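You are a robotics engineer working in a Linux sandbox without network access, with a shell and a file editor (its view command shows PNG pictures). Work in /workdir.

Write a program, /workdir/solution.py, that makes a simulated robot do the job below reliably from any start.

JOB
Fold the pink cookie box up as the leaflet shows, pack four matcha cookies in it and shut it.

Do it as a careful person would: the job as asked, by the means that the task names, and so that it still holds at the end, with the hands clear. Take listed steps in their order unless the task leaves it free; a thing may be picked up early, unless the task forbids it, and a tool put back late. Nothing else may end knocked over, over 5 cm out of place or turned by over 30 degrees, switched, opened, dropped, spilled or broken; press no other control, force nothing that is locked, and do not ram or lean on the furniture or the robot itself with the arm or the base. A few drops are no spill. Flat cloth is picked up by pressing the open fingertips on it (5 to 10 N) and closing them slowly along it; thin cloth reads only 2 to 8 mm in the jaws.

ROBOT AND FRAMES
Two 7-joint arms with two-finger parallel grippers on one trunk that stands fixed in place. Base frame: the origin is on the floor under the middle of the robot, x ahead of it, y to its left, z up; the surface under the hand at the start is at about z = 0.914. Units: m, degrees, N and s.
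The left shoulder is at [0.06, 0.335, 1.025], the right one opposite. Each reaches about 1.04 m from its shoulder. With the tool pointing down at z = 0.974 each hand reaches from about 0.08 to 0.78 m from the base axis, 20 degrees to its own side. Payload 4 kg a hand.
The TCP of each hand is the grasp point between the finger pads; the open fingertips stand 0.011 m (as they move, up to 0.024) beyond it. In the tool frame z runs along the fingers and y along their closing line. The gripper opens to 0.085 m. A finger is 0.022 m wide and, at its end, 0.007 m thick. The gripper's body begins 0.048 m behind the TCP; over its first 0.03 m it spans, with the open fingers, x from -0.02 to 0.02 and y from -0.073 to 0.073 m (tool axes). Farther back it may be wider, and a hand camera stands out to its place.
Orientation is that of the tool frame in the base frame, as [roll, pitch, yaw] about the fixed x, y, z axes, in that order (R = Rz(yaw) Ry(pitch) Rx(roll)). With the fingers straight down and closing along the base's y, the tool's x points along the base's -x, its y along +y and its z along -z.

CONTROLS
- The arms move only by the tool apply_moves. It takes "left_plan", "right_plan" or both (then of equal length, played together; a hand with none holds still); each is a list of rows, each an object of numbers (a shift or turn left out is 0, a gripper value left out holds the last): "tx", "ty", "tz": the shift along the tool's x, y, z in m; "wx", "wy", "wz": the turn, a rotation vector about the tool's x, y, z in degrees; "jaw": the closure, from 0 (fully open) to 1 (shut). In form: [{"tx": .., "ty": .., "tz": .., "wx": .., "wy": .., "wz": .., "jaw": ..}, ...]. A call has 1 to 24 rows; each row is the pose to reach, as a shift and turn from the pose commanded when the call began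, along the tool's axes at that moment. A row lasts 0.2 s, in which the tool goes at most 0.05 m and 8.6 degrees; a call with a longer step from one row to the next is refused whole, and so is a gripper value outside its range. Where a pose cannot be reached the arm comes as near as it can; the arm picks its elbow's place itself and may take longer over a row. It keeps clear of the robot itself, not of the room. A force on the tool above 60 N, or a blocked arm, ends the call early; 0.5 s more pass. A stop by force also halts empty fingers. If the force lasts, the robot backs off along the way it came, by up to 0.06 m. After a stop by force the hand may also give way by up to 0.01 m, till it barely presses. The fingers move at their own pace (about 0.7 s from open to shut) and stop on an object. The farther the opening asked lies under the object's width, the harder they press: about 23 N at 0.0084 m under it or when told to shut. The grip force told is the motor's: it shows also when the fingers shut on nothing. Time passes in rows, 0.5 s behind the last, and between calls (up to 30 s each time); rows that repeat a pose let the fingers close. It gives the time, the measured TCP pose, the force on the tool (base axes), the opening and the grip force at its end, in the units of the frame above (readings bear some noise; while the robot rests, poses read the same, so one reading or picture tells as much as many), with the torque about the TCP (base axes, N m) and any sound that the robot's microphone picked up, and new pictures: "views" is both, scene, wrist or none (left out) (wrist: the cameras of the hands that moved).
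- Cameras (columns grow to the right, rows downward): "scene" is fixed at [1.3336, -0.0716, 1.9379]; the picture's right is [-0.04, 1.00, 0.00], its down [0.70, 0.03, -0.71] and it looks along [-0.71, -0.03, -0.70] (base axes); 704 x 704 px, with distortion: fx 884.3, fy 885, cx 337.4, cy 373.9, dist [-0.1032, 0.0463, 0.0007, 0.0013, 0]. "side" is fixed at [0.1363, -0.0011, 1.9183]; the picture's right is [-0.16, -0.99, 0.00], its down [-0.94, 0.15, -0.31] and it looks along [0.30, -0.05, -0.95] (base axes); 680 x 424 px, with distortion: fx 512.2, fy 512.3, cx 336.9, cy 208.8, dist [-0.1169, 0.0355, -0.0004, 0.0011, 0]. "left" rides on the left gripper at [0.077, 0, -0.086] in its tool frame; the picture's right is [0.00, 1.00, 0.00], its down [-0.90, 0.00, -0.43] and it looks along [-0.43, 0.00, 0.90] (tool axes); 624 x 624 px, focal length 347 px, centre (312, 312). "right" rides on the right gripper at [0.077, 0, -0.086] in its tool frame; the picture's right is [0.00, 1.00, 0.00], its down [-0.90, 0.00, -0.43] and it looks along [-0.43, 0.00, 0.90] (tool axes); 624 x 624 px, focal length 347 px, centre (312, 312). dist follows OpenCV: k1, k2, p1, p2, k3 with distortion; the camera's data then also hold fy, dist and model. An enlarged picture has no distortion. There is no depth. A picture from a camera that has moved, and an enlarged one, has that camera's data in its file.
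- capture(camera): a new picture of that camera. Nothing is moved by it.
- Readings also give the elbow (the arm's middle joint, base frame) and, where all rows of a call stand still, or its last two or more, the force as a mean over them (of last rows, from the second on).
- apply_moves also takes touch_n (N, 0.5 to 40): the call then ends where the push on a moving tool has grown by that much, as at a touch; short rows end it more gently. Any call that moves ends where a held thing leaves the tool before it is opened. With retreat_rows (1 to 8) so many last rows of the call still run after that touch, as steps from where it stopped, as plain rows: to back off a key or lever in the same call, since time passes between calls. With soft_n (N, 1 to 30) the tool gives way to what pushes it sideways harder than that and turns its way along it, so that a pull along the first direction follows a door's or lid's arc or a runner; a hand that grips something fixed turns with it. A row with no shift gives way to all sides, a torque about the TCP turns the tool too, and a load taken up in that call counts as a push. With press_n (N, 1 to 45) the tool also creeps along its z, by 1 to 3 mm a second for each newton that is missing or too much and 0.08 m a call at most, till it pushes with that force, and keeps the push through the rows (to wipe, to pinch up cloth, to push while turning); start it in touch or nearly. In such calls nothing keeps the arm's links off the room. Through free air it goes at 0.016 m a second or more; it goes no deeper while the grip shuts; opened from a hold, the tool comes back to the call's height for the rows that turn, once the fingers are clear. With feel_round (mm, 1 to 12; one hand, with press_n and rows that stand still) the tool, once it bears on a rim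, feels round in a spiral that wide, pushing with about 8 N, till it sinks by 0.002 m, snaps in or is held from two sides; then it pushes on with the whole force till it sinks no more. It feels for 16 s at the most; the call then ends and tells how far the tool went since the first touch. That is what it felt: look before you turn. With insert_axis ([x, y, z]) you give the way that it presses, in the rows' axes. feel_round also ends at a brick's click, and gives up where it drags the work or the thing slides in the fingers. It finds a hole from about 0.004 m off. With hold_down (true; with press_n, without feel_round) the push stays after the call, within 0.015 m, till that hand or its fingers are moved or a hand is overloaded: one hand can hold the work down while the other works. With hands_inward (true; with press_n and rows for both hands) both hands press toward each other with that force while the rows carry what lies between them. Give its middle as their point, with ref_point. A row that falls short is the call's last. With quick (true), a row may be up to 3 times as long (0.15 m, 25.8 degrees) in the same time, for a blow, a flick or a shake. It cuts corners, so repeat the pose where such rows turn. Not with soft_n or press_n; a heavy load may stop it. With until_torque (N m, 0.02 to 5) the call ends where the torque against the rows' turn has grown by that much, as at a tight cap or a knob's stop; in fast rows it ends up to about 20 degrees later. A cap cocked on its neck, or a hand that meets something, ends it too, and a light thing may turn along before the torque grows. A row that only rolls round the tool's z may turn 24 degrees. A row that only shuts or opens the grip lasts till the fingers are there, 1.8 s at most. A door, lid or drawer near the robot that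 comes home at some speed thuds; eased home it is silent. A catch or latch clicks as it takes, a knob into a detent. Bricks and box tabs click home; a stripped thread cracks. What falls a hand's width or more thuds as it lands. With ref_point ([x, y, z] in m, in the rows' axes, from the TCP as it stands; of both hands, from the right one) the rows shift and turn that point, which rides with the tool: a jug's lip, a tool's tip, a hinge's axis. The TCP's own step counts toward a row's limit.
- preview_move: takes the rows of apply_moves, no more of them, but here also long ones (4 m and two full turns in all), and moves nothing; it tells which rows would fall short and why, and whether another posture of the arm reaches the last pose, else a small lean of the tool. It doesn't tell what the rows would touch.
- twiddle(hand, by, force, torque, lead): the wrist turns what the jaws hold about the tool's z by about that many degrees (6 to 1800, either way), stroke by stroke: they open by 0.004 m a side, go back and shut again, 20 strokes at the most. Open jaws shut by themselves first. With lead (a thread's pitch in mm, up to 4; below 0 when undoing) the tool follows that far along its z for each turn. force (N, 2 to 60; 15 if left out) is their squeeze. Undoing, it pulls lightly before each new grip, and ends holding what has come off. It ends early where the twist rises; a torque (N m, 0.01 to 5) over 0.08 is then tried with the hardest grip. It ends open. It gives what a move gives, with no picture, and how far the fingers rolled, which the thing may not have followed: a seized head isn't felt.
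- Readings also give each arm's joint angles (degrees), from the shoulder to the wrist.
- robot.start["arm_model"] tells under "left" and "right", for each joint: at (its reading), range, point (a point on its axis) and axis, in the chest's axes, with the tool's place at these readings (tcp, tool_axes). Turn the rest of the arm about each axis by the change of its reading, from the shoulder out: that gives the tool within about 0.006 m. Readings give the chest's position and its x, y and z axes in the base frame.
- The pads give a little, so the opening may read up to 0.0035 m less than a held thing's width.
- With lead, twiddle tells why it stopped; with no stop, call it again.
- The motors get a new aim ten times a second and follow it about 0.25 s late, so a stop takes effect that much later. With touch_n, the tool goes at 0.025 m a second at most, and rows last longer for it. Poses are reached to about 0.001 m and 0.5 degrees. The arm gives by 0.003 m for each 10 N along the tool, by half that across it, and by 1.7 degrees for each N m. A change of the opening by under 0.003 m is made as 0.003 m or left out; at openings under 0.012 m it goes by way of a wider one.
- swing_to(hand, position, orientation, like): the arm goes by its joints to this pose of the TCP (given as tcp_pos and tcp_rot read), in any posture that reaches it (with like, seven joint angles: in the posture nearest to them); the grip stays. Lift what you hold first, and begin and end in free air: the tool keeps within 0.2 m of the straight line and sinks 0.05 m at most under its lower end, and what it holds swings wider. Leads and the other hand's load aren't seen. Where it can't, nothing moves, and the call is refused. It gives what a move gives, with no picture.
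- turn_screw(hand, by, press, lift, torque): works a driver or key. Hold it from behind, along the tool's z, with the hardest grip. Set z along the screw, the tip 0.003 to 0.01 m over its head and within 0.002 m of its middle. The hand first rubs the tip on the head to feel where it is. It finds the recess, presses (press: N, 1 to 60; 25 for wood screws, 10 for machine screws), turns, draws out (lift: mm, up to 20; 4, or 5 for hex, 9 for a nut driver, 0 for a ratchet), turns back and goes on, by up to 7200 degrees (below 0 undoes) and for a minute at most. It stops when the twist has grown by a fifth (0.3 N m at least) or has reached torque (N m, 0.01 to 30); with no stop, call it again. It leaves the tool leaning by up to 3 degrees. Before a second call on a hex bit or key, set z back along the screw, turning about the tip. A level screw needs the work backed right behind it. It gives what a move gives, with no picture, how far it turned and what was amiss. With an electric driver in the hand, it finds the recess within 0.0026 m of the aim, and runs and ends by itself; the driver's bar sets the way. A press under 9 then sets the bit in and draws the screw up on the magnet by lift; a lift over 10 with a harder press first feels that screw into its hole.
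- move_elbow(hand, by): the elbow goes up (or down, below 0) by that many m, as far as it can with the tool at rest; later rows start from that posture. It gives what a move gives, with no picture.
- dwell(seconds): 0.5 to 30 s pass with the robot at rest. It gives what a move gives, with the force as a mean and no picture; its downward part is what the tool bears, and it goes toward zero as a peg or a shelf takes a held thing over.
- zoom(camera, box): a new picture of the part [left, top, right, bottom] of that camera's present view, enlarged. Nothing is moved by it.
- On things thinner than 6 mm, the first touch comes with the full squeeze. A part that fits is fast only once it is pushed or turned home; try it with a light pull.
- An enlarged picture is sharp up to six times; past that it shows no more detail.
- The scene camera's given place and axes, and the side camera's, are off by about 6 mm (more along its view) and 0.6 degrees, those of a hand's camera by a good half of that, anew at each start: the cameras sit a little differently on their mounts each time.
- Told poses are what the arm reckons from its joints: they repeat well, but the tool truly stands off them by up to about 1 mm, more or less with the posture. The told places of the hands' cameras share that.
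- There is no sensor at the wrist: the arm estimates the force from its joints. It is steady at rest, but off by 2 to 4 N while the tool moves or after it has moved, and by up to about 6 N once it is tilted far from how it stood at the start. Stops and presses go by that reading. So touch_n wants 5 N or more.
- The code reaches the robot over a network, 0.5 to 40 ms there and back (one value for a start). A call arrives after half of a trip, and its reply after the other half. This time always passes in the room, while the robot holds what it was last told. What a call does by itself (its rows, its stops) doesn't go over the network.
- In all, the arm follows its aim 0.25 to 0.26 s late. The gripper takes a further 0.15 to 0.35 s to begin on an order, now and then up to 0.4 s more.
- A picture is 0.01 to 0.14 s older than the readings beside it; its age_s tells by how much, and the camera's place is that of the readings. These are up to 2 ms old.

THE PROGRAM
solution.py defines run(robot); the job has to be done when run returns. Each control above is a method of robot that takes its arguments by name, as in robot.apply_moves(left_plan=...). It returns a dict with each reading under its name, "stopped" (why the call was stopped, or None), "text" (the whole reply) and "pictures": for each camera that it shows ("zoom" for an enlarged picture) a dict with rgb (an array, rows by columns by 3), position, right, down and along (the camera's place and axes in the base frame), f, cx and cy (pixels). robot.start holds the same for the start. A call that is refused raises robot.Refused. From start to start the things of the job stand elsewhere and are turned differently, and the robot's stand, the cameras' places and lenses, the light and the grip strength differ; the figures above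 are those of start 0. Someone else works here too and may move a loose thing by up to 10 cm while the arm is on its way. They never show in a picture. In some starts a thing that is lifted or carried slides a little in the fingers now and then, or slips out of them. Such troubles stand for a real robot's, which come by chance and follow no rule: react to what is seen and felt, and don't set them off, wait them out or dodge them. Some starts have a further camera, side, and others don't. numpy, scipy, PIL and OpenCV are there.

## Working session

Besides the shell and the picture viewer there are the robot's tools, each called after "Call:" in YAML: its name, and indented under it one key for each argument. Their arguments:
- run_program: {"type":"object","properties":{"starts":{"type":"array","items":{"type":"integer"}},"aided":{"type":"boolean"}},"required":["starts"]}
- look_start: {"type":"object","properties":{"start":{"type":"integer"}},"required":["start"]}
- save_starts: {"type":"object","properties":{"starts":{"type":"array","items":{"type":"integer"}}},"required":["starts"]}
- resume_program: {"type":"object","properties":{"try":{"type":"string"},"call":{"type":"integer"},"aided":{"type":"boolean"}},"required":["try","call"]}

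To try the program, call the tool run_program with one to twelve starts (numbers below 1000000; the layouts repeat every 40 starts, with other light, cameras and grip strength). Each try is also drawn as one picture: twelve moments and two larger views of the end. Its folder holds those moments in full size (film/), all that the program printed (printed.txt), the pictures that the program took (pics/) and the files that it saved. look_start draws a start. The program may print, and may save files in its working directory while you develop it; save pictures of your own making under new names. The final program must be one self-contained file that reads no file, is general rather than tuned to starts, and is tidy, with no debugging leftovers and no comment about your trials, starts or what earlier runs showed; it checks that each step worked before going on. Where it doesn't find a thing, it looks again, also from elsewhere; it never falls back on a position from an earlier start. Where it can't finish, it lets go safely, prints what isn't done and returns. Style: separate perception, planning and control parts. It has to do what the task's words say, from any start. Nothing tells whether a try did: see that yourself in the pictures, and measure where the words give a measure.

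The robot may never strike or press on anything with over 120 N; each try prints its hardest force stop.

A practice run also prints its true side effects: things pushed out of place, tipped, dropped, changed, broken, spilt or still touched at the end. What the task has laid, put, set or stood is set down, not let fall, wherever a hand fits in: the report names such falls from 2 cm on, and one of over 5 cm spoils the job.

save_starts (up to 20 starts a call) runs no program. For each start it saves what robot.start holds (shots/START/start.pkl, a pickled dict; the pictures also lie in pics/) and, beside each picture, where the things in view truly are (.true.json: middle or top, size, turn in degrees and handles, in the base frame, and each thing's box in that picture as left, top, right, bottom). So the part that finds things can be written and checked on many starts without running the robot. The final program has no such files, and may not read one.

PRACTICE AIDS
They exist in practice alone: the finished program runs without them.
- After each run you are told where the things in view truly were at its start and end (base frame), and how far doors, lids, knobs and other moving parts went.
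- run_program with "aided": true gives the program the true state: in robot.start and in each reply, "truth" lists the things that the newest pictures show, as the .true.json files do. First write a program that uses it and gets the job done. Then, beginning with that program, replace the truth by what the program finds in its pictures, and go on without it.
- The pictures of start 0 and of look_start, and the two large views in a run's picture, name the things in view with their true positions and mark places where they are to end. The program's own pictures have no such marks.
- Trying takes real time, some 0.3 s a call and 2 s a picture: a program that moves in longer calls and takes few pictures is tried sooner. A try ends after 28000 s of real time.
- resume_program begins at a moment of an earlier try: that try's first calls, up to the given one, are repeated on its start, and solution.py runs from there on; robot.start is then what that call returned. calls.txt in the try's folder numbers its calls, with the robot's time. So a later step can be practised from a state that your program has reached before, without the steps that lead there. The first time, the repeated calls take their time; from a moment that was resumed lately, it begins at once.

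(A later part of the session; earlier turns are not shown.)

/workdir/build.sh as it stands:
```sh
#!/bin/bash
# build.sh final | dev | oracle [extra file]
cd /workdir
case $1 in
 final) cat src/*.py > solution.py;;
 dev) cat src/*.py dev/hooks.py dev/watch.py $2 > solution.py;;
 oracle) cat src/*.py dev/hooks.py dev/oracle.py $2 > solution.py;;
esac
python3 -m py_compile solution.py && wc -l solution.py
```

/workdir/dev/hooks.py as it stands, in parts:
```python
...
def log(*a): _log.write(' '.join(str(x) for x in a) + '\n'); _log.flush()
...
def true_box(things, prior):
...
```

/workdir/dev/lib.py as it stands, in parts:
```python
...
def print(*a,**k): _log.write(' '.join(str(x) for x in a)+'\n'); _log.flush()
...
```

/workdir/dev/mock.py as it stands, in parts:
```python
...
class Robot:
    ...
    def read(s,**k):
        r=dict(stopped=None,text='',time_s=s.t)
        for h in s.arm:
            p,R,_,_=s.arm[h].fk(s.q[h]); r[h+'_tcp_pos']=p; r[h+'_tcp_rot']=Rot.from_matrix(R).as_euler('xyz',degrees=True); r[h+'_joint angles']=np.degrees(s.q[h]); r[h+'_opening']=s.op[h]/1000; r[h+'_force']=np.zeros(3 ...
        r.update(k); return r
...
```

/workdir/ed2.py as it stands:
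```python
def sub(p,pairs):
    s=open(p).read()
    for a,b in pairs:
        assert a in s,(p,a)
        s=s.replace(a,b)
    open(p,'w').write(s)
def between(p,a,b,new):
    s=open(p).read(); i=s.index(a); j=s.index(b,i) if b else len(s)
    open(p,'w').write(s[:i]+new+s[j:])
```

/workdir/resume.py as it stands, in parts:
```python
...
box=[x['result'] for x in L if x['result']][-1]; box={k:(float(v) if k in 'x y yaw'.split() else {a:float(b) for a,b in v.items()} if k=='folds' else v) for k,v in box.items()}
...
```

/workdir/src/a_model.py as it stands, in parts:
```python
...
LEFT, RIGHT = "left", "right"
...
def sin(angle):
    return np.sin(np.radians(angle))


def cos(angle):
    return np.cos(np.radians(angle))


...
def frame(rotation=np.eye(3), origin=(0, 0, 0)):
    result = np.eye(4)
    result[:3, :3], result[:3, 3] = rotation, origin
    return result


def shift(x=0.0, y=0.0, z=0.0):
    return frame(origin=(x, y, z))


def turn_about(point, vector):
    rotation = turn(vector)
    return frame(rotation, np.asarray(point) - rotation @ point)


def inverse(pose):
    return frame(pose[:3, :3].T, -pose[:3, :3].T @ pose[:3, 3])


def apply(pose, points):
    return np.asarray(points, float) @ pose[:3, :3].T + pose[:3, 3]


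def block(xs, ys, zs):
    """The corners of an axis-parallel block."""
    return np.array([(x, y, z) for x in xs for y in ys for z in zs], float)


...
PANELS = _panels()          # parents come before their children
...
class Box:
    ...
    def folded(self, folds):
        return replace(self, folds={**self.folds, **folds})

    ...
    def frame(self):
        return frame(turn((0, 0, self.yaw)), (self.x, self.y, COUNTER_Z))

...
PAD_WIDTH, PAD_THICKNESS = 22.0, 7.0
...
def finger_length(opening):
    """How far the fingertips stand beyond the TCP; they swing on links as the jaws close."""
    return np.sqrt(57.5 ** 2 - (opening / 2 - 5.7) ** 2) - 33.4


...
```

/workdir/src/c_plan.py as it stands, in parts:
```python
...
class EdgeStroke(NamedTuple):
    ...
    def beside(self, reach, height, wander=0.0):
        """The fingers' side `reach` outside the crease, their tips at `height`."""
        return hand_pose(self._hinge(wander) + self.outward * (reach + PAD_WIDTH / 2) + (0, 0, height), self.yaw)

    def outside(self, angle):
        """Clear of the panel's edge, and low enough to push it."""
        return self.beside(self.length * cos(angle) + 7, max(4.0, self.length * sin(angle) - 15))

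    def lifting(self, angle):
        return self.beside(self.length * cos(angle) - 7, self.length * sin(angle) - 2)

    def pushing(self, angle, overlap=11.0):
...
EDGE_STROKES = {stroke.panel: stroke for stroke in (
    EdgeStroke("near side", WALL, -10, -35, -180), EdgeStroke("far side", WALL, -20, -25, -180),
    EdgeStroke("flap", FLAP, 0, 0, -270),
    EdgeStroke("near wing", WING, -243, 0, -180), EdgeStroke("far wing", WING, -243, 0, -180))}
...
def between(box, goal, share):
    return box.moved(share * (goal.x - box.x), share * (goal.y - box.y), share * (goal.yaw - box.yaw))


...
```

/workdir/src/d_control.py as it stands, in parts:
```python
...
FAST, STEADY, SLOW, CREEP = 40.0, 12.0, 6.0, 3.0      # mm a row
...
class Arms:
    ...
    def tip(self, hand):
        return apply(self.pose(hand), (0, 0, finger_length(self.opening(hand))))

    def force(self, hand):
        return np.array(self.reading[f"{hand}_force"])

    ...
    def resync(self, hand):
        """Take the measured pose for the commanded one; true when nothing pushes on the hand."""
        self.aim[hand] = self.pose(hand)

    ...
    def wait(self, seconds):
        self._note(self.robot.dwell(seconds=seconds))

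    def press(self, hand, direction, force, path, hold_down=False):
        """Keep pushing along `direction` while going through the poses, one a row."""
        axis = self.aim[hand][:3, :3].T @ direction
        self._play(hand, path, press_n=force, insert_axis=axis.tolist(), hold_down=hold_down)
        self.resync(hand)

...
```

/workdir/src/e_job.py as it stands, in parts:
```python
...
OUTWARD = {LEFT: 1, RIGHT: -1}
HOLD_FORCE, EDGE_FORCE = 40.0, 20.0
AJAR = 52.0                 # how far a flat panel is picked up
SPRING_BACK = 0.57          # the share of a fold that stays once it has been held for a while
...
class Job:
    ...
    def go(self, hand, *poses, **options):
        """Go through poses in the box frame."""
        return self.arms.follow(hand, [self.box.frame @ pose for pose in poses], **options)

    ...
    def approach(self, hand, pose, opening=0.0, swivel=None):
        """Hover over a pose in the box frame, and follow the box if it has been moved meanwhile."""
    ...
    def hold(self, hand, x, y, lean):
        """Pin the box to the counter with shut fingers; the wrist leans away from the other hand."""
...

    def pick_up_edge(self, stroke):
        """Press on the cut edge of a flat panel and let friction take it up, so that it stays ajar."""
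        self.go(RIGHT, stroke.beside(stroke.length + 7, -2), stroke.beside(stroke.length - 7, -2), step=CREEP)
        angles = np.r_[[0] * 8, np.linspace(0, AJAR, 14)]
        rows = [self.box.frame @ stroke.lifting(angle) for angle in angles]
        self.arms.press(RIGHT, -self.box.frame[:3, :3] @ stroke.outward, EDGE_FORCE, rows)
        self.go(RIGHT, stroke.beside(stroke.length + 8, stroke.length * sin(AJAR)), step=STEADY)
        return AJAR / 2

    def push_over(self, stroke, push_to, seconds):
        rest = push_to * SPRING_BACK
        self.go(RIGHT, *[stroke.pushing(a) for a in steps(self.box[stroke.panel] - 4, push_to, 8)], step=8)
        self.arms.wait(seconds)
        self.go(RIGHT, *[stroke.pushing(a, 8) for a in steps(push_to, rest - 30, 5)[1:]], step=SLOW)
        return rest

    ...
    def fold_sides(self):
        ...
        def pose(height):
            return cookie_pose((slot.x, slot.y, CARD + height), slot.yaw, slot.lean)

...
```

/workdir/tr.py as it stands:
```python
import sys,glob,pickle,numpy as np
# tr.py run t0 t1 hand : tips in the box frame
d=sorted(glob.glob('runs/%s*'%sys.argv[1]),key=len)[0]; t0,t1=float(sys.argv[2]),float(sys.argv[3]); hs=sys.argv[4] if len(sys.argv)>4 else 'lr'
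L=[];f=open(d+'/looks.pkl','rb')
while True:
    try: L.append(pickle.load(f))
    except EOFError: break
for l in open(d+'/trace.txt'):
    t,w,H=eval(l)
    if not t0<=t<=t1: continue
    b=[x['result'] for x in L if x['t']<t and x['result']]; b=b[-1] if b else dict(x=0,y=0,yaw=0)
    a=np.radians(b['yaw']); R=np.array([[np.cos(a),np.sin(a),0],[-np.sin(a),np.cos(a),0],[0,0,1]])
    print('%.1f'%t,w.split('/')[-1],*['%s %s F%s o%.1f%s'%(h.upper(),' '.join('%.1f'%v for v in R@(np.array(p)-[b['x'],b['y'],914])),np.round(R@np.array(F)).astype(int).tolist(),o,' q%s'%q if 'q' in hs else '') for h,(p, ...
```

```bash
cd /workdir && python3 resume.py 036_start9 65.5 - oracle <<'E'
global HOLD_FORCE
HOLD_FORCE = 35
job.hold(LEFT, 0, 45, 24)
s = EDGE_STROKES['near side']; A = job.arms
job.approach(RIGHT, s.outside(0))
def show(tag):
    r = robot.capture(camera='right'); b, f = true_box(r['truth'], job.box)
    P = inverse(job.box.frame) @ A.pose(RIGHT)
    log(tag, 'ns=%.1f' % f.get('near side', -99), 'dx=%.1f' % (b.x - job.box.x), np.round(apply(inverse(job.box.frame), A.tip(RIGHT)), 1), 'F', np.round(A.force(RIGHT), 1), 'axis', np.round(np.degrees(P[:2, 2]), 1), 'FL', np.round(A.force(LEFT)))
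job.go(RIGHT, s.outside(0), step=24, pause=1); A.resync(RIGHT)
for z in (2, 1, 0, -1, -2, -3):
    job.go(RIGHT, s.beside(57, z), pause=2); show('z%d' % z)
for r in (51, 49, 47, 45, 43):
    job.go(RIGHT, s.beside(r, -1), pause=2); show('r%d' % r)
for z in (0, 1, 2, 3, 4, 5, 7):
    job.go(RIGHT, s.beside(43, z), pause=0); show('z%d' % z)
    A.wait(1); show('   later')
E
```

```text
1355 solution.py
036_start9 36 ['36', '64.8', 's', 'capture']
```

Call:
resume_program:
  try: "036_start9"
  call: 36
  aided: true

```text
start 9: the program ran to its end; ended at 106 s after 58 calls; force stops 0; side effects: cookie box is still touched; cookie box right side is still touched; picture: runs/038_start9/film.png
truly, at the start (base frame, m): pink cookie box middle [0.465, -0.21, 0.915], turned 170.0 degrees; matcha cookie middle [0.564, 0.045, 0.923], turned 114.0 degrees; pink cookie box inside top [0.464, -0.212, 0.917], turned 170.0 degrees; matcha cookie middle [0.306, 0.033, 0.923], turned -62.0 degrees; matcha cookie middle [0.476, 0.022, 0.923], turned 50.0 degrees; matcha cookie middle [0.398, 0.042, 0.923], turned -9.0 degrees; pink cookie box right front ear middle [0.382, -0.087, 0.915], turned to -0.0 degrees (shut 90.0, open 0.0); pink cookie box inner wall middle [0.492, -0.049, 0.915], turned to 0.0 degrees (shut 90.0, open 0.0); pink cookie box right back ear middle [0.347, -0.298, 0.915], turned to 0.0 degrees (shut 90.0, open 0.0); pink cookie box right side middle [0.364, -0.193, 0.915], turned to -0.0 degrees (shut 90.0, open 0.0); pink cookie box wall top middle [0.487, -0.077, 0.915], turned to -0.0 degrees (shut 90.0, open 0.0); pink cookie box back wall middle [0.447, -0.315, 0.915], turned to -0.0 degrees (shut 90.0, open 0.0); pink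 cookie box front wall middle [0.482, -0.105, 0.915], turned to -0.0 degrees (shut 90.0, open 0.0); pink cookie box right lid wing middle [0.339, -0.404, 0.915], turned to 0.0 degrees (shut 90.0, open 0.0); pink cookie box lid middle [0.43, -0.416, 0.915], turned to 0.0 degrees (shut 90.0, open 0.0); pink cookie box left back ear middle [0.547, -0.332, 0.915], turned to 0.0 degrees (shut 90.0, open 0.0)
truly, at the end (base frame, m): pink cookie box middle [0.467, -0.212, 0.915], turned 171.0 degrees; matcha cookie middle [0.564, 0.045, 0.923], turned 114.0 degrees; pink cookie box inside top [0.467, -0.214, 0.917], turned 171.0 degrees; matcha cookie middle [0.306, 0.033, 0.923], turned -62.0 degrees; matcha cookie middle [0.476, 0.022, 0.923], turned 50.0 degrees; matcha cookie middle [0.398, 0.042, 0.923], turned -9.0 degrees; pink cookie box right side middle [0.367, -0.196, 0.918], turned to 5.8 degrees (shut 90.0, open 0.0); pink cookie box front wall middle [0.484, -0.107, 0.915], turned to 0.1 degrees (shut 90.0, open 0.0); pink cookie box wall top middle [0.489, -0.079, 0.916], turned to -0.0 degrees (shut 90.0, open 0.0); pink cookie box right back ear middle [0.351, -0.301, 0.918], turned to 0.0 degrees (shut 90.0, open 0.0); pink cookie box inner wall middle [0.493, -0.051, 0.916], turned to -0.0 degrees (shut 90.0, open 0.0); pink cookie box right front ear middle [0.384, -0.09, 0.918], turned to 0.0 degrees (shut 90.0, open 0.0); pink cookie box left front ear middle [0.585, -0.122, 0.916], turned to 0.0 degrees (shut 90.0, open 0.0); pink cookie box left side middle [0.568, -0.228, 0.915], turned to 0.0 degrees (shut 90.0, open 0.0); pink cookie box back wall middle [0.451, -0.318, 0.915], turned to 0.0 degrees (shut 90.0, open 0.0); pink cookie box left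 back ear middle [0.551, -0.333, 0.916], turned to 0.0 degrees (shut 90.0, open 0.0)
truly, parts that move: pink cookie box right front ear turns from 90 (shut) to 0 (open) degrees: -0 at the start, -0 to -0 on the way, 0 at the end; pink cookie box inner wall turns from 90 (shut) to 0 (open) degrees: 0 at the start, 0 to 0 on the way, -0 at the end; pink cookie box right back ear turns from 90 (shut) to 0 (open) degrees: 0 at the start, 0 to 0 on the way, 0 at the end; pink cookie box right side turns from 90 (shut) to 0 (open) degrees: -0 at the start, -0 to 5.8 on the way, 5.8 at the end; pink cookie box wall top turns from 90 (shut) to 0 (open) degrees: -0 at the start, -0 to -0 on the way, -0 at the end; pink cookie box back wall turns from 90 (shut) to 0 (open) degrees: -0 at the start, -0 to -0 on the way, 0 at the end; pink cookie box front wall turns from 90 (shut) to 0 (open) degrees: -0 at the start, -0 to 0.1 on the way, 0.1 at the end; pink cookie box right lid wing turns from 90 (shut) to 0 (open) degrees: 0 at the start, 0 to 0 on the way, 0 at the end
```

```bash
cd /workdir && cat runs/038_start9/log.txt runs/038_start9/printed.txt
```

```text
66 hold/approach (464.6 -210.2 -9.7) 
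76 approach (464.6 -210.6 -9.5) 
z2 ns=0.0 dx=0.0 [-143.9  -10.4    2.1] F [-2.   0.3 -0.6] axis [-0.2 -0.3] FL [-6.  7. 35.]
z1 ns=0.0 dx=0.2 [-144.5  -10.2    1.4] F [-2.4 -0.3 -0.6] axis [-0.2 -0.3] FL [-6.  7. 35.]
z0 ns=0.0 dx=0.4 [-144.4  -10.7    0.4] F [-2.6  0.1  0.2] axis [-0.2 -0.3] FL [-6.  7. 35.]
z-1 ns=0.0 dx=0.4 [-144.5  -10.5   -0.4] F [-2.7  0.1  0.8] axis [-0.2 -0.3] FL [-6.  7. 35.]
z-2 ns=0.0 dx=0.4 [-144.5  -10.5   -0.4] F [-2.7 -0.1  0.9] axis [-0.2 -0.3] FL [-6.  7. 35.]
z-3 ns=0.0 dx=0.6 [-144.5  -10.4   -0.4] F [-4.7  0.1  4.4] axis [-0.2 -0.2] FL [-5.  7. 35.]
r51 ns=0.0 dx=0.8 [-138.2   -9.9   -0.6] F [-1.6  1.1  1.3] axis [-0.1 -0.2] FL [-5.  7. 35.]
r49 ns=0.0 dx=0.8 [-137.2  -10.6   -0.4] F [-4.3  0.9  2.5] axis [-0.3 -0.3] FL [-5.  6. 34.]
r47 ns=0.0 dx=0.8 [-137.   -10.7   -0.3] F [-7.4  1.9  3.6] axis [-0.5 -0.3] FL [-5.  6. 34.]
r45 ns=0.0 dx=0.8 [-136.8  -10.9   -0.3] F [-10.8   2.8   4.9] axis [-0.8 -0.4] FL [-5.  6. 34.]
r43 ns=0.0 dx=1.0 [-136.5  -10.9   -0.5] F [-12.4   1.8   5.7] axis [-1.  -0.4] FL [-4.  6. 34.]
z0 ns=0.0 dx=1.4 [-136.1  -11.4   -0.4] F [-11.9   2.1   3.2] axis [-1.  -0.4] FL [-4.  5. 34.]
   later ns=0.0 dx=1.6 [-136.   -11.6   -0.5] F [-11.4   1.5   3.2] axis [-1.  -0.5] FL [-4.  5. 34.]
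z1 ns=0.1 dx=1.6 [-135.9  -11.7   -0.4] F [-11.1   0.8   1. ] axis [-1.1 -0.5] FL [-4.  5. 34.]
   later ns=0.1 dx=1.8 [-135.7  -11.8   -0.4] F [-10.9   0.3   0.8] axis [-1.  -0.5] FL [-4.  5. 34.]
z2 ns=0.7 dx=2.0 [-135.6  -12.2    0.2] F [-10.7   1.   -0.1] axis [-1.1 -0.5] FL [-3.  4. 34.]
   later ns=0.7 dx=2.2 [-135.5  -12.4    0.2] F [-10.4   0.5  -0.4] axis [-1.1 -0.5] FL [-3.  4. 34.]
z3 ns=2.1 dx=2.2 [-135.3  -12.2    1.4] F [-10.   -0.8   0.3] axis [-1.1 -0.6] FL [-3.  4. 34.]
   later ns=2.2 dx=2.2 [-135.2  -12.3    1.4] F [-10.1  -0.9   0.1] axis [-1.1 -0.6] FL [-3.  4. 34.]
z4 ns=2.8 dx=2.4 [-135.2  -12.4    1.9] F [-8.3 -0.1 -0.6] axis [-1.  -0.6] FL [-3.  4. 34.]
   later ns=3.3 dx=2.6 [-134.9  -12.5    2.6] F [-8.3 -0.2 -0.8] axis [-0.9 -0.6] FL [-3.  4. 34.]
z5 ns=4.0 dx=2.6 [-134.5  -12.5    3. ] F [-8.6 -0.1 -0.6] axis [-1.  -0.6] FL [-3.  4. 34.]
   later ns=4.2 dx=2.6 [-134.4  -12.6    3.1] F [-8.3 -0.3 -0.8] axis [-0.9 -0.6] FL [-2.  4. 34.]
z7 ns=5.8 dx=2.6 [-134.4  -12.4    5.4] F [-8.1  0.4 -1.1] axis [-1.  -0.5] FL [-2.  4. 34.]
   later ns=5.8 dx=2.8 [-134.2  -12.5    5.6] F [-8.   0.  -1.1] axis [-0.9 -0.5] FL [-2.  3. 34.]
```

```bash
cd /workdir && python3 resume.py 036_start9 65.5 - oracle <<'E'
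global HOLD_FORCE
HOLD_FORCE = 35
job.hold(LEFT, 0, 45, 24)
s = EDGE_STROKES['near side']; A = job.arms
job.approach(RIGHT, s.outside(0))
def show(tag):
    r = robot.capture(camera='right'); b, f = true_box(r['truth'], job.box)
    P = inverse(job.box.frame) @ A.pose(RIGHT); t = apply(inverse(job.box.frame), A.tip(RIGHT)); a = f.get('near side', -99)
    log(tag, 'ns=%.1f' % a, 'slip=%.1f' % (t[2] + .4 - 50 * sin(a)), 'dx=%.1f' % (b.x - job.box.x), np.round(t, 1), 'F', np.round(A.force(RIGHT), 1), 'FL', np.round(A.force(LEFT)))
    return b
job.go(RIGHT, s.outside(0), step=24, pause=1); A.resync(RIGHT)
for pre, speed in ((7, 4), (7, 2), (7, 1), (4, 4), (4, 1), (11, 4), (11, 1)):
    job.go(RIGHT, s.beside(57, -2), s.beside(50 - pre, -2), step=3); show('pre %d speed %d' % (pre, speed))
    job.go(RIGHT, s.beside(50 - pre, 7), step=speed); show('    up')
    job.go(RIGHT, s.beside(50 - pre, -2), s.beside(57, 0), step=3); b = show('    released')
    job.eyes.box = b.folded({'near side': 0})
job.go(RIGHT, s.beside(57, -2), s.beside(43, -2), step=3); show('full')
job.go(RIGHT, s.beside(43, 6), step=1); show('  6')
for a in (15, 25, 35, 45, 55):
    job.go(RIGHT, s.beside(50 * cos(a) - 7, 50 * sin(a) - 1), step=2); show('  %d' % a)
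job.go(RIGHT, s.beside(58, 40), step=6); show('off')
E
```

```text
1359 solution.py
036_start9 36 ['36', '64.8', 's', 'capture']
```

Call:
resume_program:
  try: "036_start9"
  call: 36
  aided: true

```text
start 9: the program ran to its end; ended at 131 s after 66 calls; force stops 0; side effects: cookie box is still touched; picture: runs/039_start9/film.png
truly, at the start (base frame, m): pink cookie box middle [0.465, -0.21, 0.915], turned 170.0 degrees; matcha cookie middle [0.564, 0.045, 0.923], turned 114.0 degrees; pink cookie box inside top [0.464, -0.212, 0.917], turned 170.0 degrees; matcha cookie middle [0.306, 0.033, 0.923], turned -62.0 degrees; matcha cookie middle [0.476, 0.022, 0.923], turned 50.0 degrees; matcha cookie middle [0.398, 0.042, 0.923], turned -9.0 degrees; pink cookie box right front ear middle [0.382, -0.087, 0.915], turned to -0.0 degrees (shut 90.0, open 0.0); pink cookie box inner wall middle [0.492, -0.049, 0.915], turned to 0.0 degrees (shut 90.0, open 0.0); pink cookie box right back ear middle [0.347, -0.298, 0.915], turned to 0.0 degrees (shut 90.0, open 0.0); pink cookie box right side middle [0.364, -0.193, 0.915], turned to -0.0 degrees (shut 90.0, open 0.0); pink cookie box wall top middle [0.487, -0.077, 0.915], turned to -0.0 degrees (shut 90.0, open 0.0); pink cookie box back wall middle [0.447, -0.315, 0.915], turned to -0.0 degrees (shut 90.0, open 0.0); pink cookie box front wall middle [0.482, -0.105, 0.915], turned to -0.0 degrees (shut 90.0, open 0.0); pink cookie box right lid wing middle [0.339, -0.404, 0.915], turned to 0.0 degrees (shut 90.0, open 0.0); pink cookie box lid middle [0.43, -0.416, 0.915], turned to 0.0 degrees (shut 90.0, open 0.0); pink cookie box left back ear middle [0.547, -0.332, 0.915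], turned to 0.0 degrees (shut 90.0, open 0.0)
truly, at the end (base frame, m): pink cookie box middle [0.476, -0.215, 0.915], turned 174.0 degrees; matcha cookie middle [0.564, 0.045, 0.923], turned 114.0 degrees; pink cookie box inside top [0.476, -0.216, 0.917], turned 174.0 degrees; matcha cookie middle [0.306, 0.033, 0.923], turned -62.0 degrees; matcha cookie middle [0.476, 0.022, 0.923], turned 50.0 degrees; matcha cookie middle [0.398, 0.042, 0.923], turned -9.0 degrees; pink cookie box front wall middle [0.488, -0.109, 0.916], turned to 0.4 degrees (shut 90.0, open 0.0); pink cookie box right side middle [0.375, -0.204, 0.915], turned to 0.0 degrees (shut 90.0, open 0.0); pink cookie box wall top middle [0.491, -0.08, 0.916], turned to -0.0 degrees (shut 90.0, open 0.0); pink cookie box inner wall middle [0.494, -0.053, 0.916], turned to -0.0 degrees (shut 90.0, open 0.0); pink cookie box right front ear middle [0.387, -0.097, 0.916], turned to 0.3 degrees (shut 90.0, open 0.0); pink cookie box left front ear middle [0.588, -0.119, 0.916], turned to 0.0 degrees (shut 90.0, open 0.0); pink cookie box left side middle [0.577, -0.226, 0.916], turned to 0.1 degrees (shut 90.0, open 0.0); pink cookie box right back ear middle [0.363, -0.309, 0.916], turned to 0.2 degrees (shut 90.0, open 0.0); pink cookie box back wall middle [0.464, -0.321, 0.915], turned to 0.0 degrees (shut 90.0, open 0.0); pink cookie box left back ear middle [0.565, -0.331, 0.916], turned to 0.0 degrees (shut 90.0, open 0.0)
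truly, parts that move: pink cookie box right front ear turns from 90 (shut) to 0 (open) degrees: -0 at the start, -0 to 0.3 on the way, 0.3 at the end; pink cookie box inner wall turns from 90 (shut) to 0 (open) degrees: 0 at the start, 0 to 0 on the way, -0 at the end; pink cookie box right back ear turns from 90 (shut) to 0 (open) degrees: 0 at the start, 0 to 0.2 on the way, 0.2 at the end; pink cookie box right side turns from 90 (shut) to 0 (open) degrees: -0 at the start, -0 to 11.7 on the way, 0 at the end; pink cookie box wall top turns from 90 (shut) to 0 (open) degrees: -0 at the start, -0 to -0 on the way, -0 at the end; pink cookie box back wall turns from 90 (shut) to 0 (open) degrees: -0 at the start, -0 to 0.1 on the way, 0 at the end; pink cookie box front wall turns from 90 (shut) to 0 (open) degrees: -0 at the start, -0 to 0.4 on the way, 0.4 at the end; pink cookie box right lid wing turns from 90 (shut) to 0 (open) degrees: 0 at the start, 0 to 0 on the way, 0 at the end
```

```bash
cd /workdir && cat runs/039_start9/log.txt runs/039_start9/printed.txt
```

```text
66 hold/approach (464.6 -210.2 -9.7) 
76 approach (464.6 -210.6 -9.5) 
pre 7 speed 4 ns=-0.0 slip=-0.1 dx=1.2 [-136.4  -10.3   -0.5] F [-13.3   1.    7.5] FL [-6.  6. 33.]
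    up ns=6.5 slip=0.0 dx=2.2 [-134.9  -11.2    5.3] F [-8.7 -0.2 -1.6] FL [-5.  6. 33.]
    released ns=0.1 slip=0.1 dx=2.4 [-144.5   -9.9   -0.2] F [ 0.  -1.5  0.7] FL [-5.  6. 33.]
pre 7 speed 2 ns=0.0 slip=0.1 dx=0.4 [-137.3  -10.5   -0.3] F [-16.1   3.    6.4] FL [-5.  5. 34.]
    up ns=6.2 slip=-0.1 dx=1.4 [-135.8  -11.4    4.9] F [-11.3   0.9  -3.7] FL [-4.  4. 34.]
    released ns=0.2 slip=0.1 dx=1.6 [-1.446e+02 -9.800e+00 -1.000e-01] F [ 0.3 -0.4 -2.3] FL [-4.  4. 33.]
pre 7 speed 1 ns=0.0 slip=0.2 dx=0.0 [-137.6  -10.1   -0.2] F [-13.9   0.9   6.8] FL [-3.  3. 33.]
    up ns=6.2 slip=-0.0 dx=1.2 [-136.3  -11.     5. ] F [-10.   -0.4  -3.6] FL [-2.  3. 34.]
    released ns=0.1 slip=0.2 dx=1.4 [-1.442e+02 -1.040e+01 -1.000e-01] F [-0.8 -2.3 -1.2] FL [-2.  3. 34.]
pre 4 speed 4 ns=0.0 slip=-0.1 dx=0.0 [-137.8   -9.9   -0.5] F [-11.3   0.6   4.8] FL [-1.  3. 34.]
    up ns=5.5 slip=0.7 dx=0.0 [-137.7  -10.8    5.1] F [-6.7 -0.6 -3.6] FL [-2.  3. 34.]
    released ns=0.1 slip=0.2 dx=0.0 [-1.445e+02 -1.010e+01 -1.000e-01] F [ 0.2 -2.2 -0.7] FL [-2.  3. 34.]
pre 4 speed 1 ns=0.0 slip=-0.2 dx=0.0 [-137.7   -9.9   -0.6] F [-9.8  1.6  5.1] FL [-1.  3. 34.]
    up ns=5.8 slip=0.8 dx=0.0 [-137.2  -10.2    5.5] F [-6.4 -0.6 -3. ] FL [-1.  3. 34.]
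    released ns=0.0 slip=-0.1 dx=0.0 [-144.8  -10.2   -0.5] F [ 1.4 -0.9 -1.6] FL [-1.  2. 34.]
pre 11 speed 4 ns=0.0 slip=0.1 dx=0.6 [-137.1  -10.2   -0.3] F [-21.4   3.2   9.1] FL [ 0.  2. 33.]
    up ns=5.8 slip=-0.1 dx=2.6 [-134.8  -11.7    4.6] F [-13.7   0.1  -3.6] FL [ 1.  1. 34.]
    released ns=0.1 slip=0.2 dx=2.8 [-1.443e+02 -1.000e+01 -1.000e-01] F [-0.2 -0.5 -2.6] FL [ 1.  1. 34.]
pre 11 speed 1 ns=0.0 slip=0.1 dx=0.2 [-137.6   -9.9   -0.3] F [-22.    4.    6.9] FL [ 2.  0. 33.]
    up ns=5.5 slip=-0.0 dx=2.4 [-135.3  -11.6    4.4] F [-14.8   0.6  -3.8] FL [ 3.  1. 33.]
    released ns=0.1 slip=-0.0 dx=2.4 [-144.3  -10.3   -0.3] F [ 0.1  0.4 -1.6] FL [ 3.  1. 34.]
full ns=0.0 slip=-0.0 dx=0.0 [-137.9   -9.9   -0.4] F [-16.3   2.4   8.2] FL [ 3.  0. 33.]
  6 ns=5.1 slip=-0.2 dx=0.6 [-137.2  -10.3    3.9] F [-11.    1.1  -1.2] FL [ 3.  0. 34.]
  15 ns=11.7 slip=-0.2 dx=0.8 [-136.   -10.6    9.6] F [-11.1   1.   -2.6] FL [ 4.  0. 33.]
  25 ns=0.0 slip=20.6 dx=0.8 [-125.6  -10.5   20.2] F [-0.2 -0.7 -0.3] FL [ 3.  0. 33.]
  35 ns=0.0 slip=28.4 dx=0.8 [-120.9  -10.3   28. ] F [ 0.6 -1.2 -1.6] FL [ 3.  0. 34.]
  45 ns=0.0 slip=34.7 dx=0.8 [-115.2  -10.2   34.3] F [-0.4 -1.1 -0.8] FL [ 3.  0. 33.]
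  55 ns=0.0 slip=40.5 dx=0.8 [-109.2  -10.5   40.1] F [-0.4  0.4 -1.3] FL [ 3.  0. 33.]
off ns=0.0 slip=40.3 dx=0.8 [-144.9  -10.1   39.9] F [ 0.5  1.9 -0.9] FL [ 3.  0. 34.]
```

```bash
cd /workdir && python3 - <<'E'
from ed2 import *
sub('src/e_job.py',[('HOLD_FORCE, EDGE_FORCE = 40.0, 20.0','HOLD_FORCE, EDGE_FORCE = 35.0, 18.0'),
('np.r_[[0] * 8, np.linspace(0, AJAR, 14)]','np.r_[[0] * 4, np.linspace(0, AJAR, 14)]')])
E
python3 resume.py 036_start9 65.5 - oracle <<'E'
job.fold_sides()
E
```

```text
1339 solution.py
036_start9 36 ['36', '64.8', 's', 'capture']
```

Call:
resume_program:
  try: "036_start9"
  call: 36
  aided: true

```text
start 9: the program ran to its end; ended at 205 s after 71 calls; force stops 0; side effects: cookie box is still touched; picture: runs/040_start9/film.png
truly, at the start (base frame, m): pink cookie box middle [0.465, -0.21, 0.915], turned 170.0 degrees; matcha cookie middle [0.564, 0.045, 0.923], turned 114.0 degrees; pink cookie box inside top [0.464, -0.212, 0.917], turned 170.0 degrees; matcha cookie middle [0.306, 0.033, 0.923], turned -62.0 degrees; matcha cookie middle [0.476, 0.022, 0.923], turned 50.0 degrees; matcha cookie middle [0.398, 0.042, 0.923], turned -9.0 degrees; pink cookie box right front ear middle [0.382, -0.087, 0.915], turned to -0.0 degrees (shut 90.0, open 0.0); pink cookie box inner wall middle [0.492, -0.049, 0.915], turned to 0.0 degrees (shut 90.0, open 0.0); pink cookie box right back ear middle [0.347, -0.298, 0.915], turned to 0.0 degrees (shut 90.0, open 0.0); pink cookie box right side middle [0.364, -0.193, 0.915], turned to -0.0 degrees (shut 90.0, open 0.0); pink cookie box wall top middle [0.487, -0.077, 0.915], turned to -0.0 degrees (shut 90.0, open 0.0); pink cookie box back wall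 middle [0.447, -0.315, 0.915], turned to -0.0 degrees (shut 90.0, open 0.0); pink cookie box front wall middle [0.482, -0.105, 0.915], turned to -0.0 degrees (shut 90.0, open 0.0); pink cookie box right lid wing middle [0.339, -0.404, 0.915], turned to 0.0 degrees (shut 90.0, open 0.0); pink cookie box lid middle [0.43, -0.416, 0.915], turned to 0.0 degrees (shut 90.0, open 0.0); pink cookie box left back ear middle [0.547, -0.332, 0.915], turned to 0.0 degrees (shut 90.0, open 0.0)
truly, at the end (base frame, m): pink cookie box middle [0.4, -0.209, 0.915], turned 179.0 degrees; matcha cookie middle [0.564, 0.045, 0.923], turned 114.0 degrees; pink cookie box inside top [0.4, -0.21, 0.917], turned 179.0 degrees; matcha cookie middle [0.306, 0.033, 0.923], turned -62.0 degrees; matcha cookie middle [0.476, 0.022, 0.923], turned 50.0 degrees; matcha cookie middle [0.398, 0.042, 0.923], turned -9.0 degrees; pink cookie box front wall middle [0.401, -0.102, 0.916], turned to 0.2 degrees (shut 90.0, open 0.0); pink cookie box wall top middle [0.402, -0.073, 0.916], turned to -0.0 degrees (shut 90.0, open 0.0); pink cookie box right side middle [0.323, -0.207, 0.941], turned to 89.6 degrees (shut 90.0, open 0.0); pink cookie box left side middle [0.477, -0.21, 0.941], turned to 87.2 degrees (shut 90.0, open 0.0); pink cookie box left front ear middle [0.486, -0.103, 0.94], turned to -13.3 degrees (shut 90.0, open 0.0); pink cookie box right front ear middle [0.313, -0.102, 0.94], turned to -22.5 degrees (shut 90.0, open 0.0); pink cookie box inner wall middle [0.402, -0.045, 0.916], turned to -0.0 degrees (shut 90.0, open 0.0); pink cookie box left back ear middle [0.482, -0.315, 0.94], turned to -13.4 degrees (shut 90.0, open 0.0); pink cookie box back wall middle [0.398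, -0.315, 0.916], turned to 0.1 degrees (shut 90.0, open 0.0); pink cookie box right back ear middle [0.311, -0.311, 0.94], turned to -22.5 degrees (shut 90.0, open 0.0)
truly, parts that move: pink cookie box right front ear turns from 90 (shut) to 0 (open) degrees: -0 at the start, -43.2 to 0.1 on the way, -22.5 at the end; pink cookie box inner wall turns from 90 (shut) to 0 (open) degrees: 0 at the start, 0 to 0 on the way, -0 at the end; pink cookie box right back ear turns from 90 (shut) to 0 (open) degrees: 0 at the start, -43.2 to 0 on the way, -22.5 at the end; pink cookie box right side turns from 90 (shut) to 0 (open) degrees: -0 at the start, -0 to 150.3 on the way, 89.6 at the end; pink cookie box wall top turns from 90 (shut) to 0 (open) degrees: -0 at the start, -0 to -0 on the way, -0 at the end; pink cookie box back wall turns from 90 (shut) to 0 (open) degrees: -0 at the start, -0 to 0.1 on the way, 0.1 at the end; pink cookie box front wall turns from 90 (shut) to 0 (open) degrees: -0 at the start, -0 to 0.4 on the way, 0.2 at the end; pink cookie box right lid wing turns from 90 (shut) to 0 (open) degrees: 0 at the start, 0 to 0 on the way, 0 at the end
```

```bash
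cd /workdir && cat runs/040_start9/log.txt runs/040_start9/printed.txt; python3 tr.py 040_start9 60 250 lr | grep pick_up
```

```text
66 hold/approach (464.6 -210.2 -9.7) 
76 fold_by_edge/approach (464.6 -210.6 -9.5) 
86 fold_sides/fold_by_edge (471.4 -213.0 -8.2) nbe=0 ns=1 nfe=0
97 fold_sides/fold_by_edge (473.4 -214.0 -7.4) nbe=0 ns=23 nfe=0
126 fold_sides/fold_by_edge (474.0 -214.2 -7.1) nbe=-22 ns=90 nfe=-22
140 pinch/approach (470.2 -212.1 -6.7) 
151 fold_sides/put_in_place (399.8 -205.6 0.1) 
157 hold/approach (399.8 -205.6 0.2) 
166 fold_by_edge/approach (400.2 -206.0 0.0) 
177 fold_sides/fold_by_edge (399.2 -207.4 -0.6) fbe=0 fs=27 ffe=0
205 fold_sides/fold_by_edge (399.6 -208.6 -1.1) fbe=-13 fs=87 ffe=-13
80.0 pick_up_edge L 1.5 44.2 3.3 F[-6, 6, 34] o0.0 R -136.4 -10.3 -0.4 F[-15, -2, 8] o0.0
84.1 pick_up_edge L 5.6 43.2 3.3 F[0, 5, 33] o0.0 R -87.5 -10.1 37.7 F[-2, 0, -3] o0.0
85.6 pick_up_edge L 5.6 43.1 3.3 F[0, 5, 33] o0.0 R -146.0 -10.5 39.1 F[0, 0, -2] o0.0
91.0 pick_up_edge L -0.4 44.3 3.3 F[1, 5, 34] o0.0 R -137.9 -10.1 -0.4 F[-15, -1, 9] o0.0
95.0 pick_up_edge L 1.4 43.5 3.1 F[2, 3, 34] o0.0 R -116.0 -11.4 38.6 F[-10, -4, 6] o0.0
96.2 pick_up_edge L 1.4 43.5 3.1 F[2, 3, 33] o0.0 R -141.0 -8.9 38.0 F[-1, -1, 0] o0.0
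170.2 pick_up_edge L -0.4 44.4 3.1 F[-6, 10, 35] o0.0 R 137.1 -20.4 -0.6 F[12, -1, -1] o0.0
174.4 pick_up_edge L -1.2 43.7 3.2 F[-7, 9, 35] o0.0 R 110.7 -21.6 38.7 F[6, -1, 3] o0.0
175.5 pick_up_edge L -1.1 43.6 3.2 F[-6, 9, 34] o0.0 R 141.5 -18.4 36.7 F[-1, 1, -1] o0.0
```

```bash
cd /workdir && python3 resume.py 036_start9 65.5 - oracle <<'E'
job.hold(LEFT, 0, 45, 24)
s = EDGE_STROKES['near side']; A = job.arms
job.approach(RIGHT, s.outside(0))
def show(tag):
    r = robot.capture(camera='right'); b, f = true_box(r['truth'], job.box)
    t = apply(inverse(b.frame), A.tip(RIGHT)); a = f.get('near side', -99); F = b.frame[:3, :3].T @ A.force(RIGHT); H, V = -F[0], -F[2]
    log(tag, 'ns=%.1f' % a, 'slip=%.1f' % (t[2] + .4 - 50 * sin(a)), 'gap=%.1f' % (-t[0] - 11 - 76.5 - 50 * cos(a)), 'dx=%.1f' % (b.x - job.box.x), np.round(t, 1), 'F', np.round(F, 1), 'T=%.1f N=%.1f' % (V * cos(a) + H * sin(a), H * cos(a) - V * sin(a)))
    return b
job.go(RIGHT, s.outside(0), step=24, pause=1); A.resync(RIGHT)
for pre in (7, 12):
    job.go(RIGHT, s.beside(57, 4), s.beside(57, -2), s.beside(50 - pre, -2), step=3); show('pre %d' % pre)
    for a in (8, 12, 14, 16, 18, 20, 22, 24, 27, 30):
        job.go(RIGHT, s.beside(50 * cos(a) - pre, 50 * sin(a)), step=2, pause=2); b = show('  %d' % a)
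        if b['near side'] < a - 14: break
    job.go(RIGHT, s.beside(58, 30), step=6); b = show('off'); job.eyes.box = b
E
```

```text
1353 solution.py
036_start9 36 ['36', '64.8', 's', 'capture']
```

Call:
resume_program:
  try: "036_start9"
  call: 36
  aided: true

```text
start 9: the program ran to its end; ended at 100 s after 36 calls; force stops 0; side effects: cookie box is still touched; picture: runs/041_start9/film.png
truly, at the start (base frame, m): pink cookie box middle [0.465, -0.21, 0.915], turned 170.0 degrees; matcha cookie middle [0.564, 0.045, 0.923], turned 114.0 degrees; pink cookie box inside top [0.464, -0.212, 0.917], turned 170.0 degrees; matcha cookie middle [0.306, 0.033, 0.923], turned -62.0 degrees; matcha cookie middle [0.476, 0.022, 0.923], turned 50.0 degrees; matcha cookie middle [0.398, 0.042, 0.923], turned -9.0 degrees; pink cookie box right front ear middle [0.382, -0.087, 0.915], turned to -0.0 degrees (shut 90.0, open 0.0); pink cookie box inner wall middle [0.492, -0.049, 0.915], turned to 0.0 degrees (shut 90.0, open 0.0); pink cookie box right back ear middle [0.347, -0.298, 0.915], turned to 0.0 degrees (shut 90.0, open 0.0); pink cookie box right side middle [0.364, -0.193, 0.915], turned to -0.0 degrees (shut 90.0, open 0.0); pink cookie box wall top middle [0.487, -0.077, 0.915], turned to -0.0 degrees (shut 90.0, open 0.0); pink cookie box back wall middle [0.447, -0.315, 0.915], turned to -0.0 degrees (shut 90.0, open 0.0); pink cookie box front wall middle [0.482, -0.105, 0.915], turned to -0.0 degrees (shut 90.0, open 0.0); pink cookie box right lid wing middle [0.339, -0.404, 0.915], turned to 0.0 degrees (shut 90.0, open 0.0); pink cookie box lid middle [0.43, -0.416, 0.915], turned to 0.0 degrees (shut 90.0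, open 0.0); pink cookie box left back ear middle [0.547, -0.332, 0.915], turned to 0.0 degrees (shut 90.0, open 0.0)
truly, at the end (base frame, m): pink cookie box middle [0.472, -0.213, 0.915], turned 172.0 degrees; matcha cookie middle [0.564, 0.045, 0.923], turned 114.0 degrees; pink cookie box inside top [0.472, -0.215, 0.917], turned 172.0 degrees; matcha cookie middle [0.306, 0.033, 0.923], turned -62.0 degrees; matcha cookie middle [0.476, 0.022, 0.923], turned 50.0 degrees; matcha cookie middle [0.398, 0.042, 0.923], turned -9.0 degrees; pink cookie box front wall middle [0.487, -0.108, 0.916], turned to 0.3 degrees (shut 90.0, open 0.0); pink cookie box right side middle [0.371, -0.199, 0.916], turned to 0.2 degrees (shut 90.0, open 0.0); pink cookie box wall top middle [0.491, -0.079, 0.916], turned to -0.0 degrees (shut 90.0, open 0.0); pink cookie box inner wall middle [0.495, -0.052, 0.916], turned to -0.0 degrees (shut 90.0, open 0.0); pink cookie box right front ear middle [0.386, -0.093, 0.916], turned to 0.1 degrees (shut 90.0, open 0.0); pink cookie box left front ear middle [0.587, -0.121, 0.916], turned to 0.0 degrees (shut 90.0, open 0.0); pink cookie box left side middle [0.573, -0.227, 0.916], turned to 0.1 degrees (shut 90.0, open 0.0); pink cookie box right back ear middle [0.357, -0.305, 0.916], turned to 0.2 degrees (shut 90.0, open 0.0); pink cookie box back wall middle [0.458, -0.319, 0.915], turned to 0.0 degrees (shut 90.0, open 0.0); pink cookie box left back ear middle [0.558, -0.333, 0.916], turned to 0.1 degrees (shut 90.0, open 0.0)
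truly, parts that move: pink cookie box right front ear turns from 90 (shut) to 0 (open) degrees: -0 at the start, -0 to 0.1 on the way, 0.1 at the end; pink cookie box inner wall turns from 90 (shut) to 0 (open) degrees: 0 at the start, 0 to 0 on the way, -0 at the end; pink cookie box right back ear turns from 90 (shut) to 0 (open) degrees: 0 at the start, 0 to 0.2 on the way, 0.2 at the end; pink cookie box right side turns from 90 (shut) to 0 (open) degrees: -0 at the start, -0 to 15.7 on the way, 0.2 at the end; pink cookie box wall top turns from 90 (shut) to 0 (open) degrees: -0 at the start, -0 to -0 on the way, -0 at the end; pink cookie box back wall turns from 90 (shut) to 0 (open) degrees: -0 at the start, -0 to -0 on the way, 0 at the end; pink cookie box front wall turns from 90 (shut) to 0 (open) degrees: -0 at the start, -0 to 0.3 on the way, 0.3 at the end; pink cookie box right lid wing turns from 90 (shut) to 0 (open) degrees: 0 at the start, 0 to 0 on the way, 0 at the end
```

```bash
cd /workdir && cat runs/041_start9/log.txt runs/041_start9/printed.txt
```

```text
66 hold/approach (464.6 -210.2 -9.7) 
76 approach (464.6 -210.6 -9.5) 
pre 7 ns=0.0 slip=-0.0 gap=0.3 dx=1.8 [-137.8  -10.1   -0.4] F [-14.2  -2.4   4.4] T=-4.4 N=14.2
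  8 ns=6.4 slip=0.0 gap=0.0 dx=2.6 [-137.2  -10.     5.2] F [-11.2  -2.1  -2.2] T=3.4 N=10.9
  12 ns=10.4 slip=-0.1 gap=0.1 dx=2.8 [-136.7   -9.5    8.5] F [-11.3  -2.6  -2.4] T=4.4 N=10.7
  14 ns=0.0 slip=13.1 gap=-6.1 dx=3.0 [-131.4   -7.4   12.7] F [-1.5 -1.3 -0.5] T=0.5 N=1.5
  16 ns=0.0 slip=14.9 gap=-6.0 dx=3.0 [-131.5   -7.6   14.5] F [-2.2 -1.  -0.9] T=0.9 N=2.2
off ns=0.0 slip=30.7 gap=10.6 dx=3.0 [-148.1   -7.6   30.3] F [-1.2 -1.5  0.2] T=-0.2 N=1.2
pre 12 ns=-0.0 slip=-0.0 gap=0.2 dx=3.0 [-137.7   -9.    -0.4] F [-18.3  -3.8   7.8] T=-7.8 N=18.3
  8 ns=5.9 slip=0.0 gap=-0.1 dx=3.8 [-137.2   -9.9    4.8] F [-16.1  -2.3  -2.6] T=4.2 N=15.8
  12 ns=9.8 slip=-0.2 gap=0.1 dx=4.0 [-136.9   -9.6    7.9] F [-16.3  -2.3  -2.9] T=5.6 N=15.6
  14 ns=11.4 slip=0.1 gap=0.4 dx=4.4 [-137.    -9.5    9.6] F [-16.5  -2.4  -2.8] T=6.0 N=15.7
  16 ns=13.6 slip=0.0 gap=0.3 dx=4.4 [-136.4   -9.3   11.4] F [-16.3  -4.2  -3.2] T=6.9 N=15.1
  18 ns=15.7 slip=0.4 gap=0.1 dx=4.4 [-135.8   -9.5   13.5] F [-15.7  -4.3  -3.3] T=7.4 N=14.2
  20 ns=0.2 slip=17.9 gap=-11.0 dx=4.4 [-126.5   -7.    17.7] F [-1.9 -1.1 -1.7] T=1.7 N=1.9
off ns=0.2 slip=30.8 gap=12.4 dx=4.4 [-149.9   -6.7   30.6] F [ 0.2  0.6 -1.6] T=1.6 N=-0.2
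```

```bash
cd /workdir && python3 - <<'E'
from ed2 import *
sub('src/c_plan.py',[('''    def lifting(self, angle):
        return self.beside(self.length * cos(angle) - 7, self.length * sin(angle) - 2)
''','''    def lifting(self, angle, rock=0.0, twist=1.0):
        """The fingers at the edge of the rising panel.

        They rock on one corner, so that the other takes the edge up by friction. Twisting then
        hands the edge over to the low corner's side, where it can't slip off.
        """
        along = np.abs(PANELS[self.panel].axis)
        pose = self.beside(self.length * cos(angle) - 5, self.length * sin(angle) - 1)
        corner = apply(pose, (0, 0, finger_length(0))) - self.outward * PAD_WIDTH / 2 - along * PAD_THICKNESS
        sense = np.cross(self.outward, along)[2]
        return (turn_about(corner, np.cross(along, (0, 0, 1)) * rock)
                @ turn_about(corner, (0, 0, 5 * sense * twist)) @ pose)
''')])
between('src/e_job.py','    def pick_up_edge','    def push_over','''    def pick_up_edge(self, stroke):
        """Press on the cut edge of a flat panel and let friction take it up, so that it stays ajar."""
        self.go(RIGHT, shift(*stroke.outward * 12) @ stroke.lifting(0), stroke.lifting(0), step=CREEP)
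        path = [stroke.lifting(0)] * 3 + [stroke.lifting(rock / 5, rock) for rock in (5, 10, 15, 20)]
        path += [stroke.lifting(4, 20, twist) for twist in (0, -1)]
        path += [stroke.lifting(angle, 20, -1) for angle in np.linspace(7, AJAR, 13)]
        self.arms.press(RIGHT, -self.box.frame[:3, :3] @ stroke.outward, EDGE_FORCE, [self.box.frame @ pose for pose in path])
        self.go(RIGHT, stroke.beside(stroke.length + 8, stroke.length * sin(AJAR)), step=STEADY)
        return AJAR / 2

''')
sub('src/e_job.py',[('35.0, 18.0','35.0, 14.0'),('AJAR = 52.0 ','AJAR = 48.0 ')])
E
cat src/*.py > /tmp/s.py; python3 - <<'E'
exec(open('/tmp/s.py').read())
for n in ('near side','far side','flap'):
    s=EDGE_STROKES[n]
    for a in ((0,0,1),(4,20,1),(4,20,-1)):
        P=s.lifting(*a); c=apply(P,block((-11,11),(-7,7),(finger_length(0),)))
        c=c[np.argsort(c@s.outward)[:2]]
        print(n,a,np.round(c,1).tolist(),np.round(-P[:3,2],2))
E
python3 resume.py 036_start9 65.5 - oracle <<'E'
job.fold_sides()
E
```

```text
near side (0, 0, 1) [[-120.3, -3.1, -1.0], [-121.5, -17.0, -1.0]] [-0. -0.  1.]
near side (4, 20, 1) [[-120.2, -3.9, 7.3], [-121.4, -17.0, 2.5]] [-0.   -0.34  0.94]
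near side (4, 20, -1) [[-121.4, -17.0, 2.5], [-122.6, -3.9, 7.3]] [-0.   -0.34  0.94]
far side (0, 0, 1) [[120.3, -13.1, -1.0], [121.5, -27.0, -1.0]] [-0. -0.  1.]
far side (4, 20, 1) [[120.2, -13.9, 7.3], [121.4, -27.0, 2.5]] [-0.   -0.34  0.94]
far side (4, 20, -1) [[121.4, -27.0, 2.5], [122.6, -13.9, 7.3]] [-0.   -0.34  0.94]
flap (0, 0, 1) [[6.9, -316.9, -1.0], [-7.0, -318.1, -1.0]] [-0. -0.  1.]
flap (4, 20, 1) [[6.1, -316.8, 6.5], [-7.0, -318.0, 1.7]] [-0.34 -0.    0.94]
flap (4, 20, -1) [[-7.0, -318.0, 1.7], [6.1, -319.2, 6.5]] [-0.34 -0.    0.94]
1350 solution.py
036_start9 36 ['36', '64.8', 's', 'capture']
```

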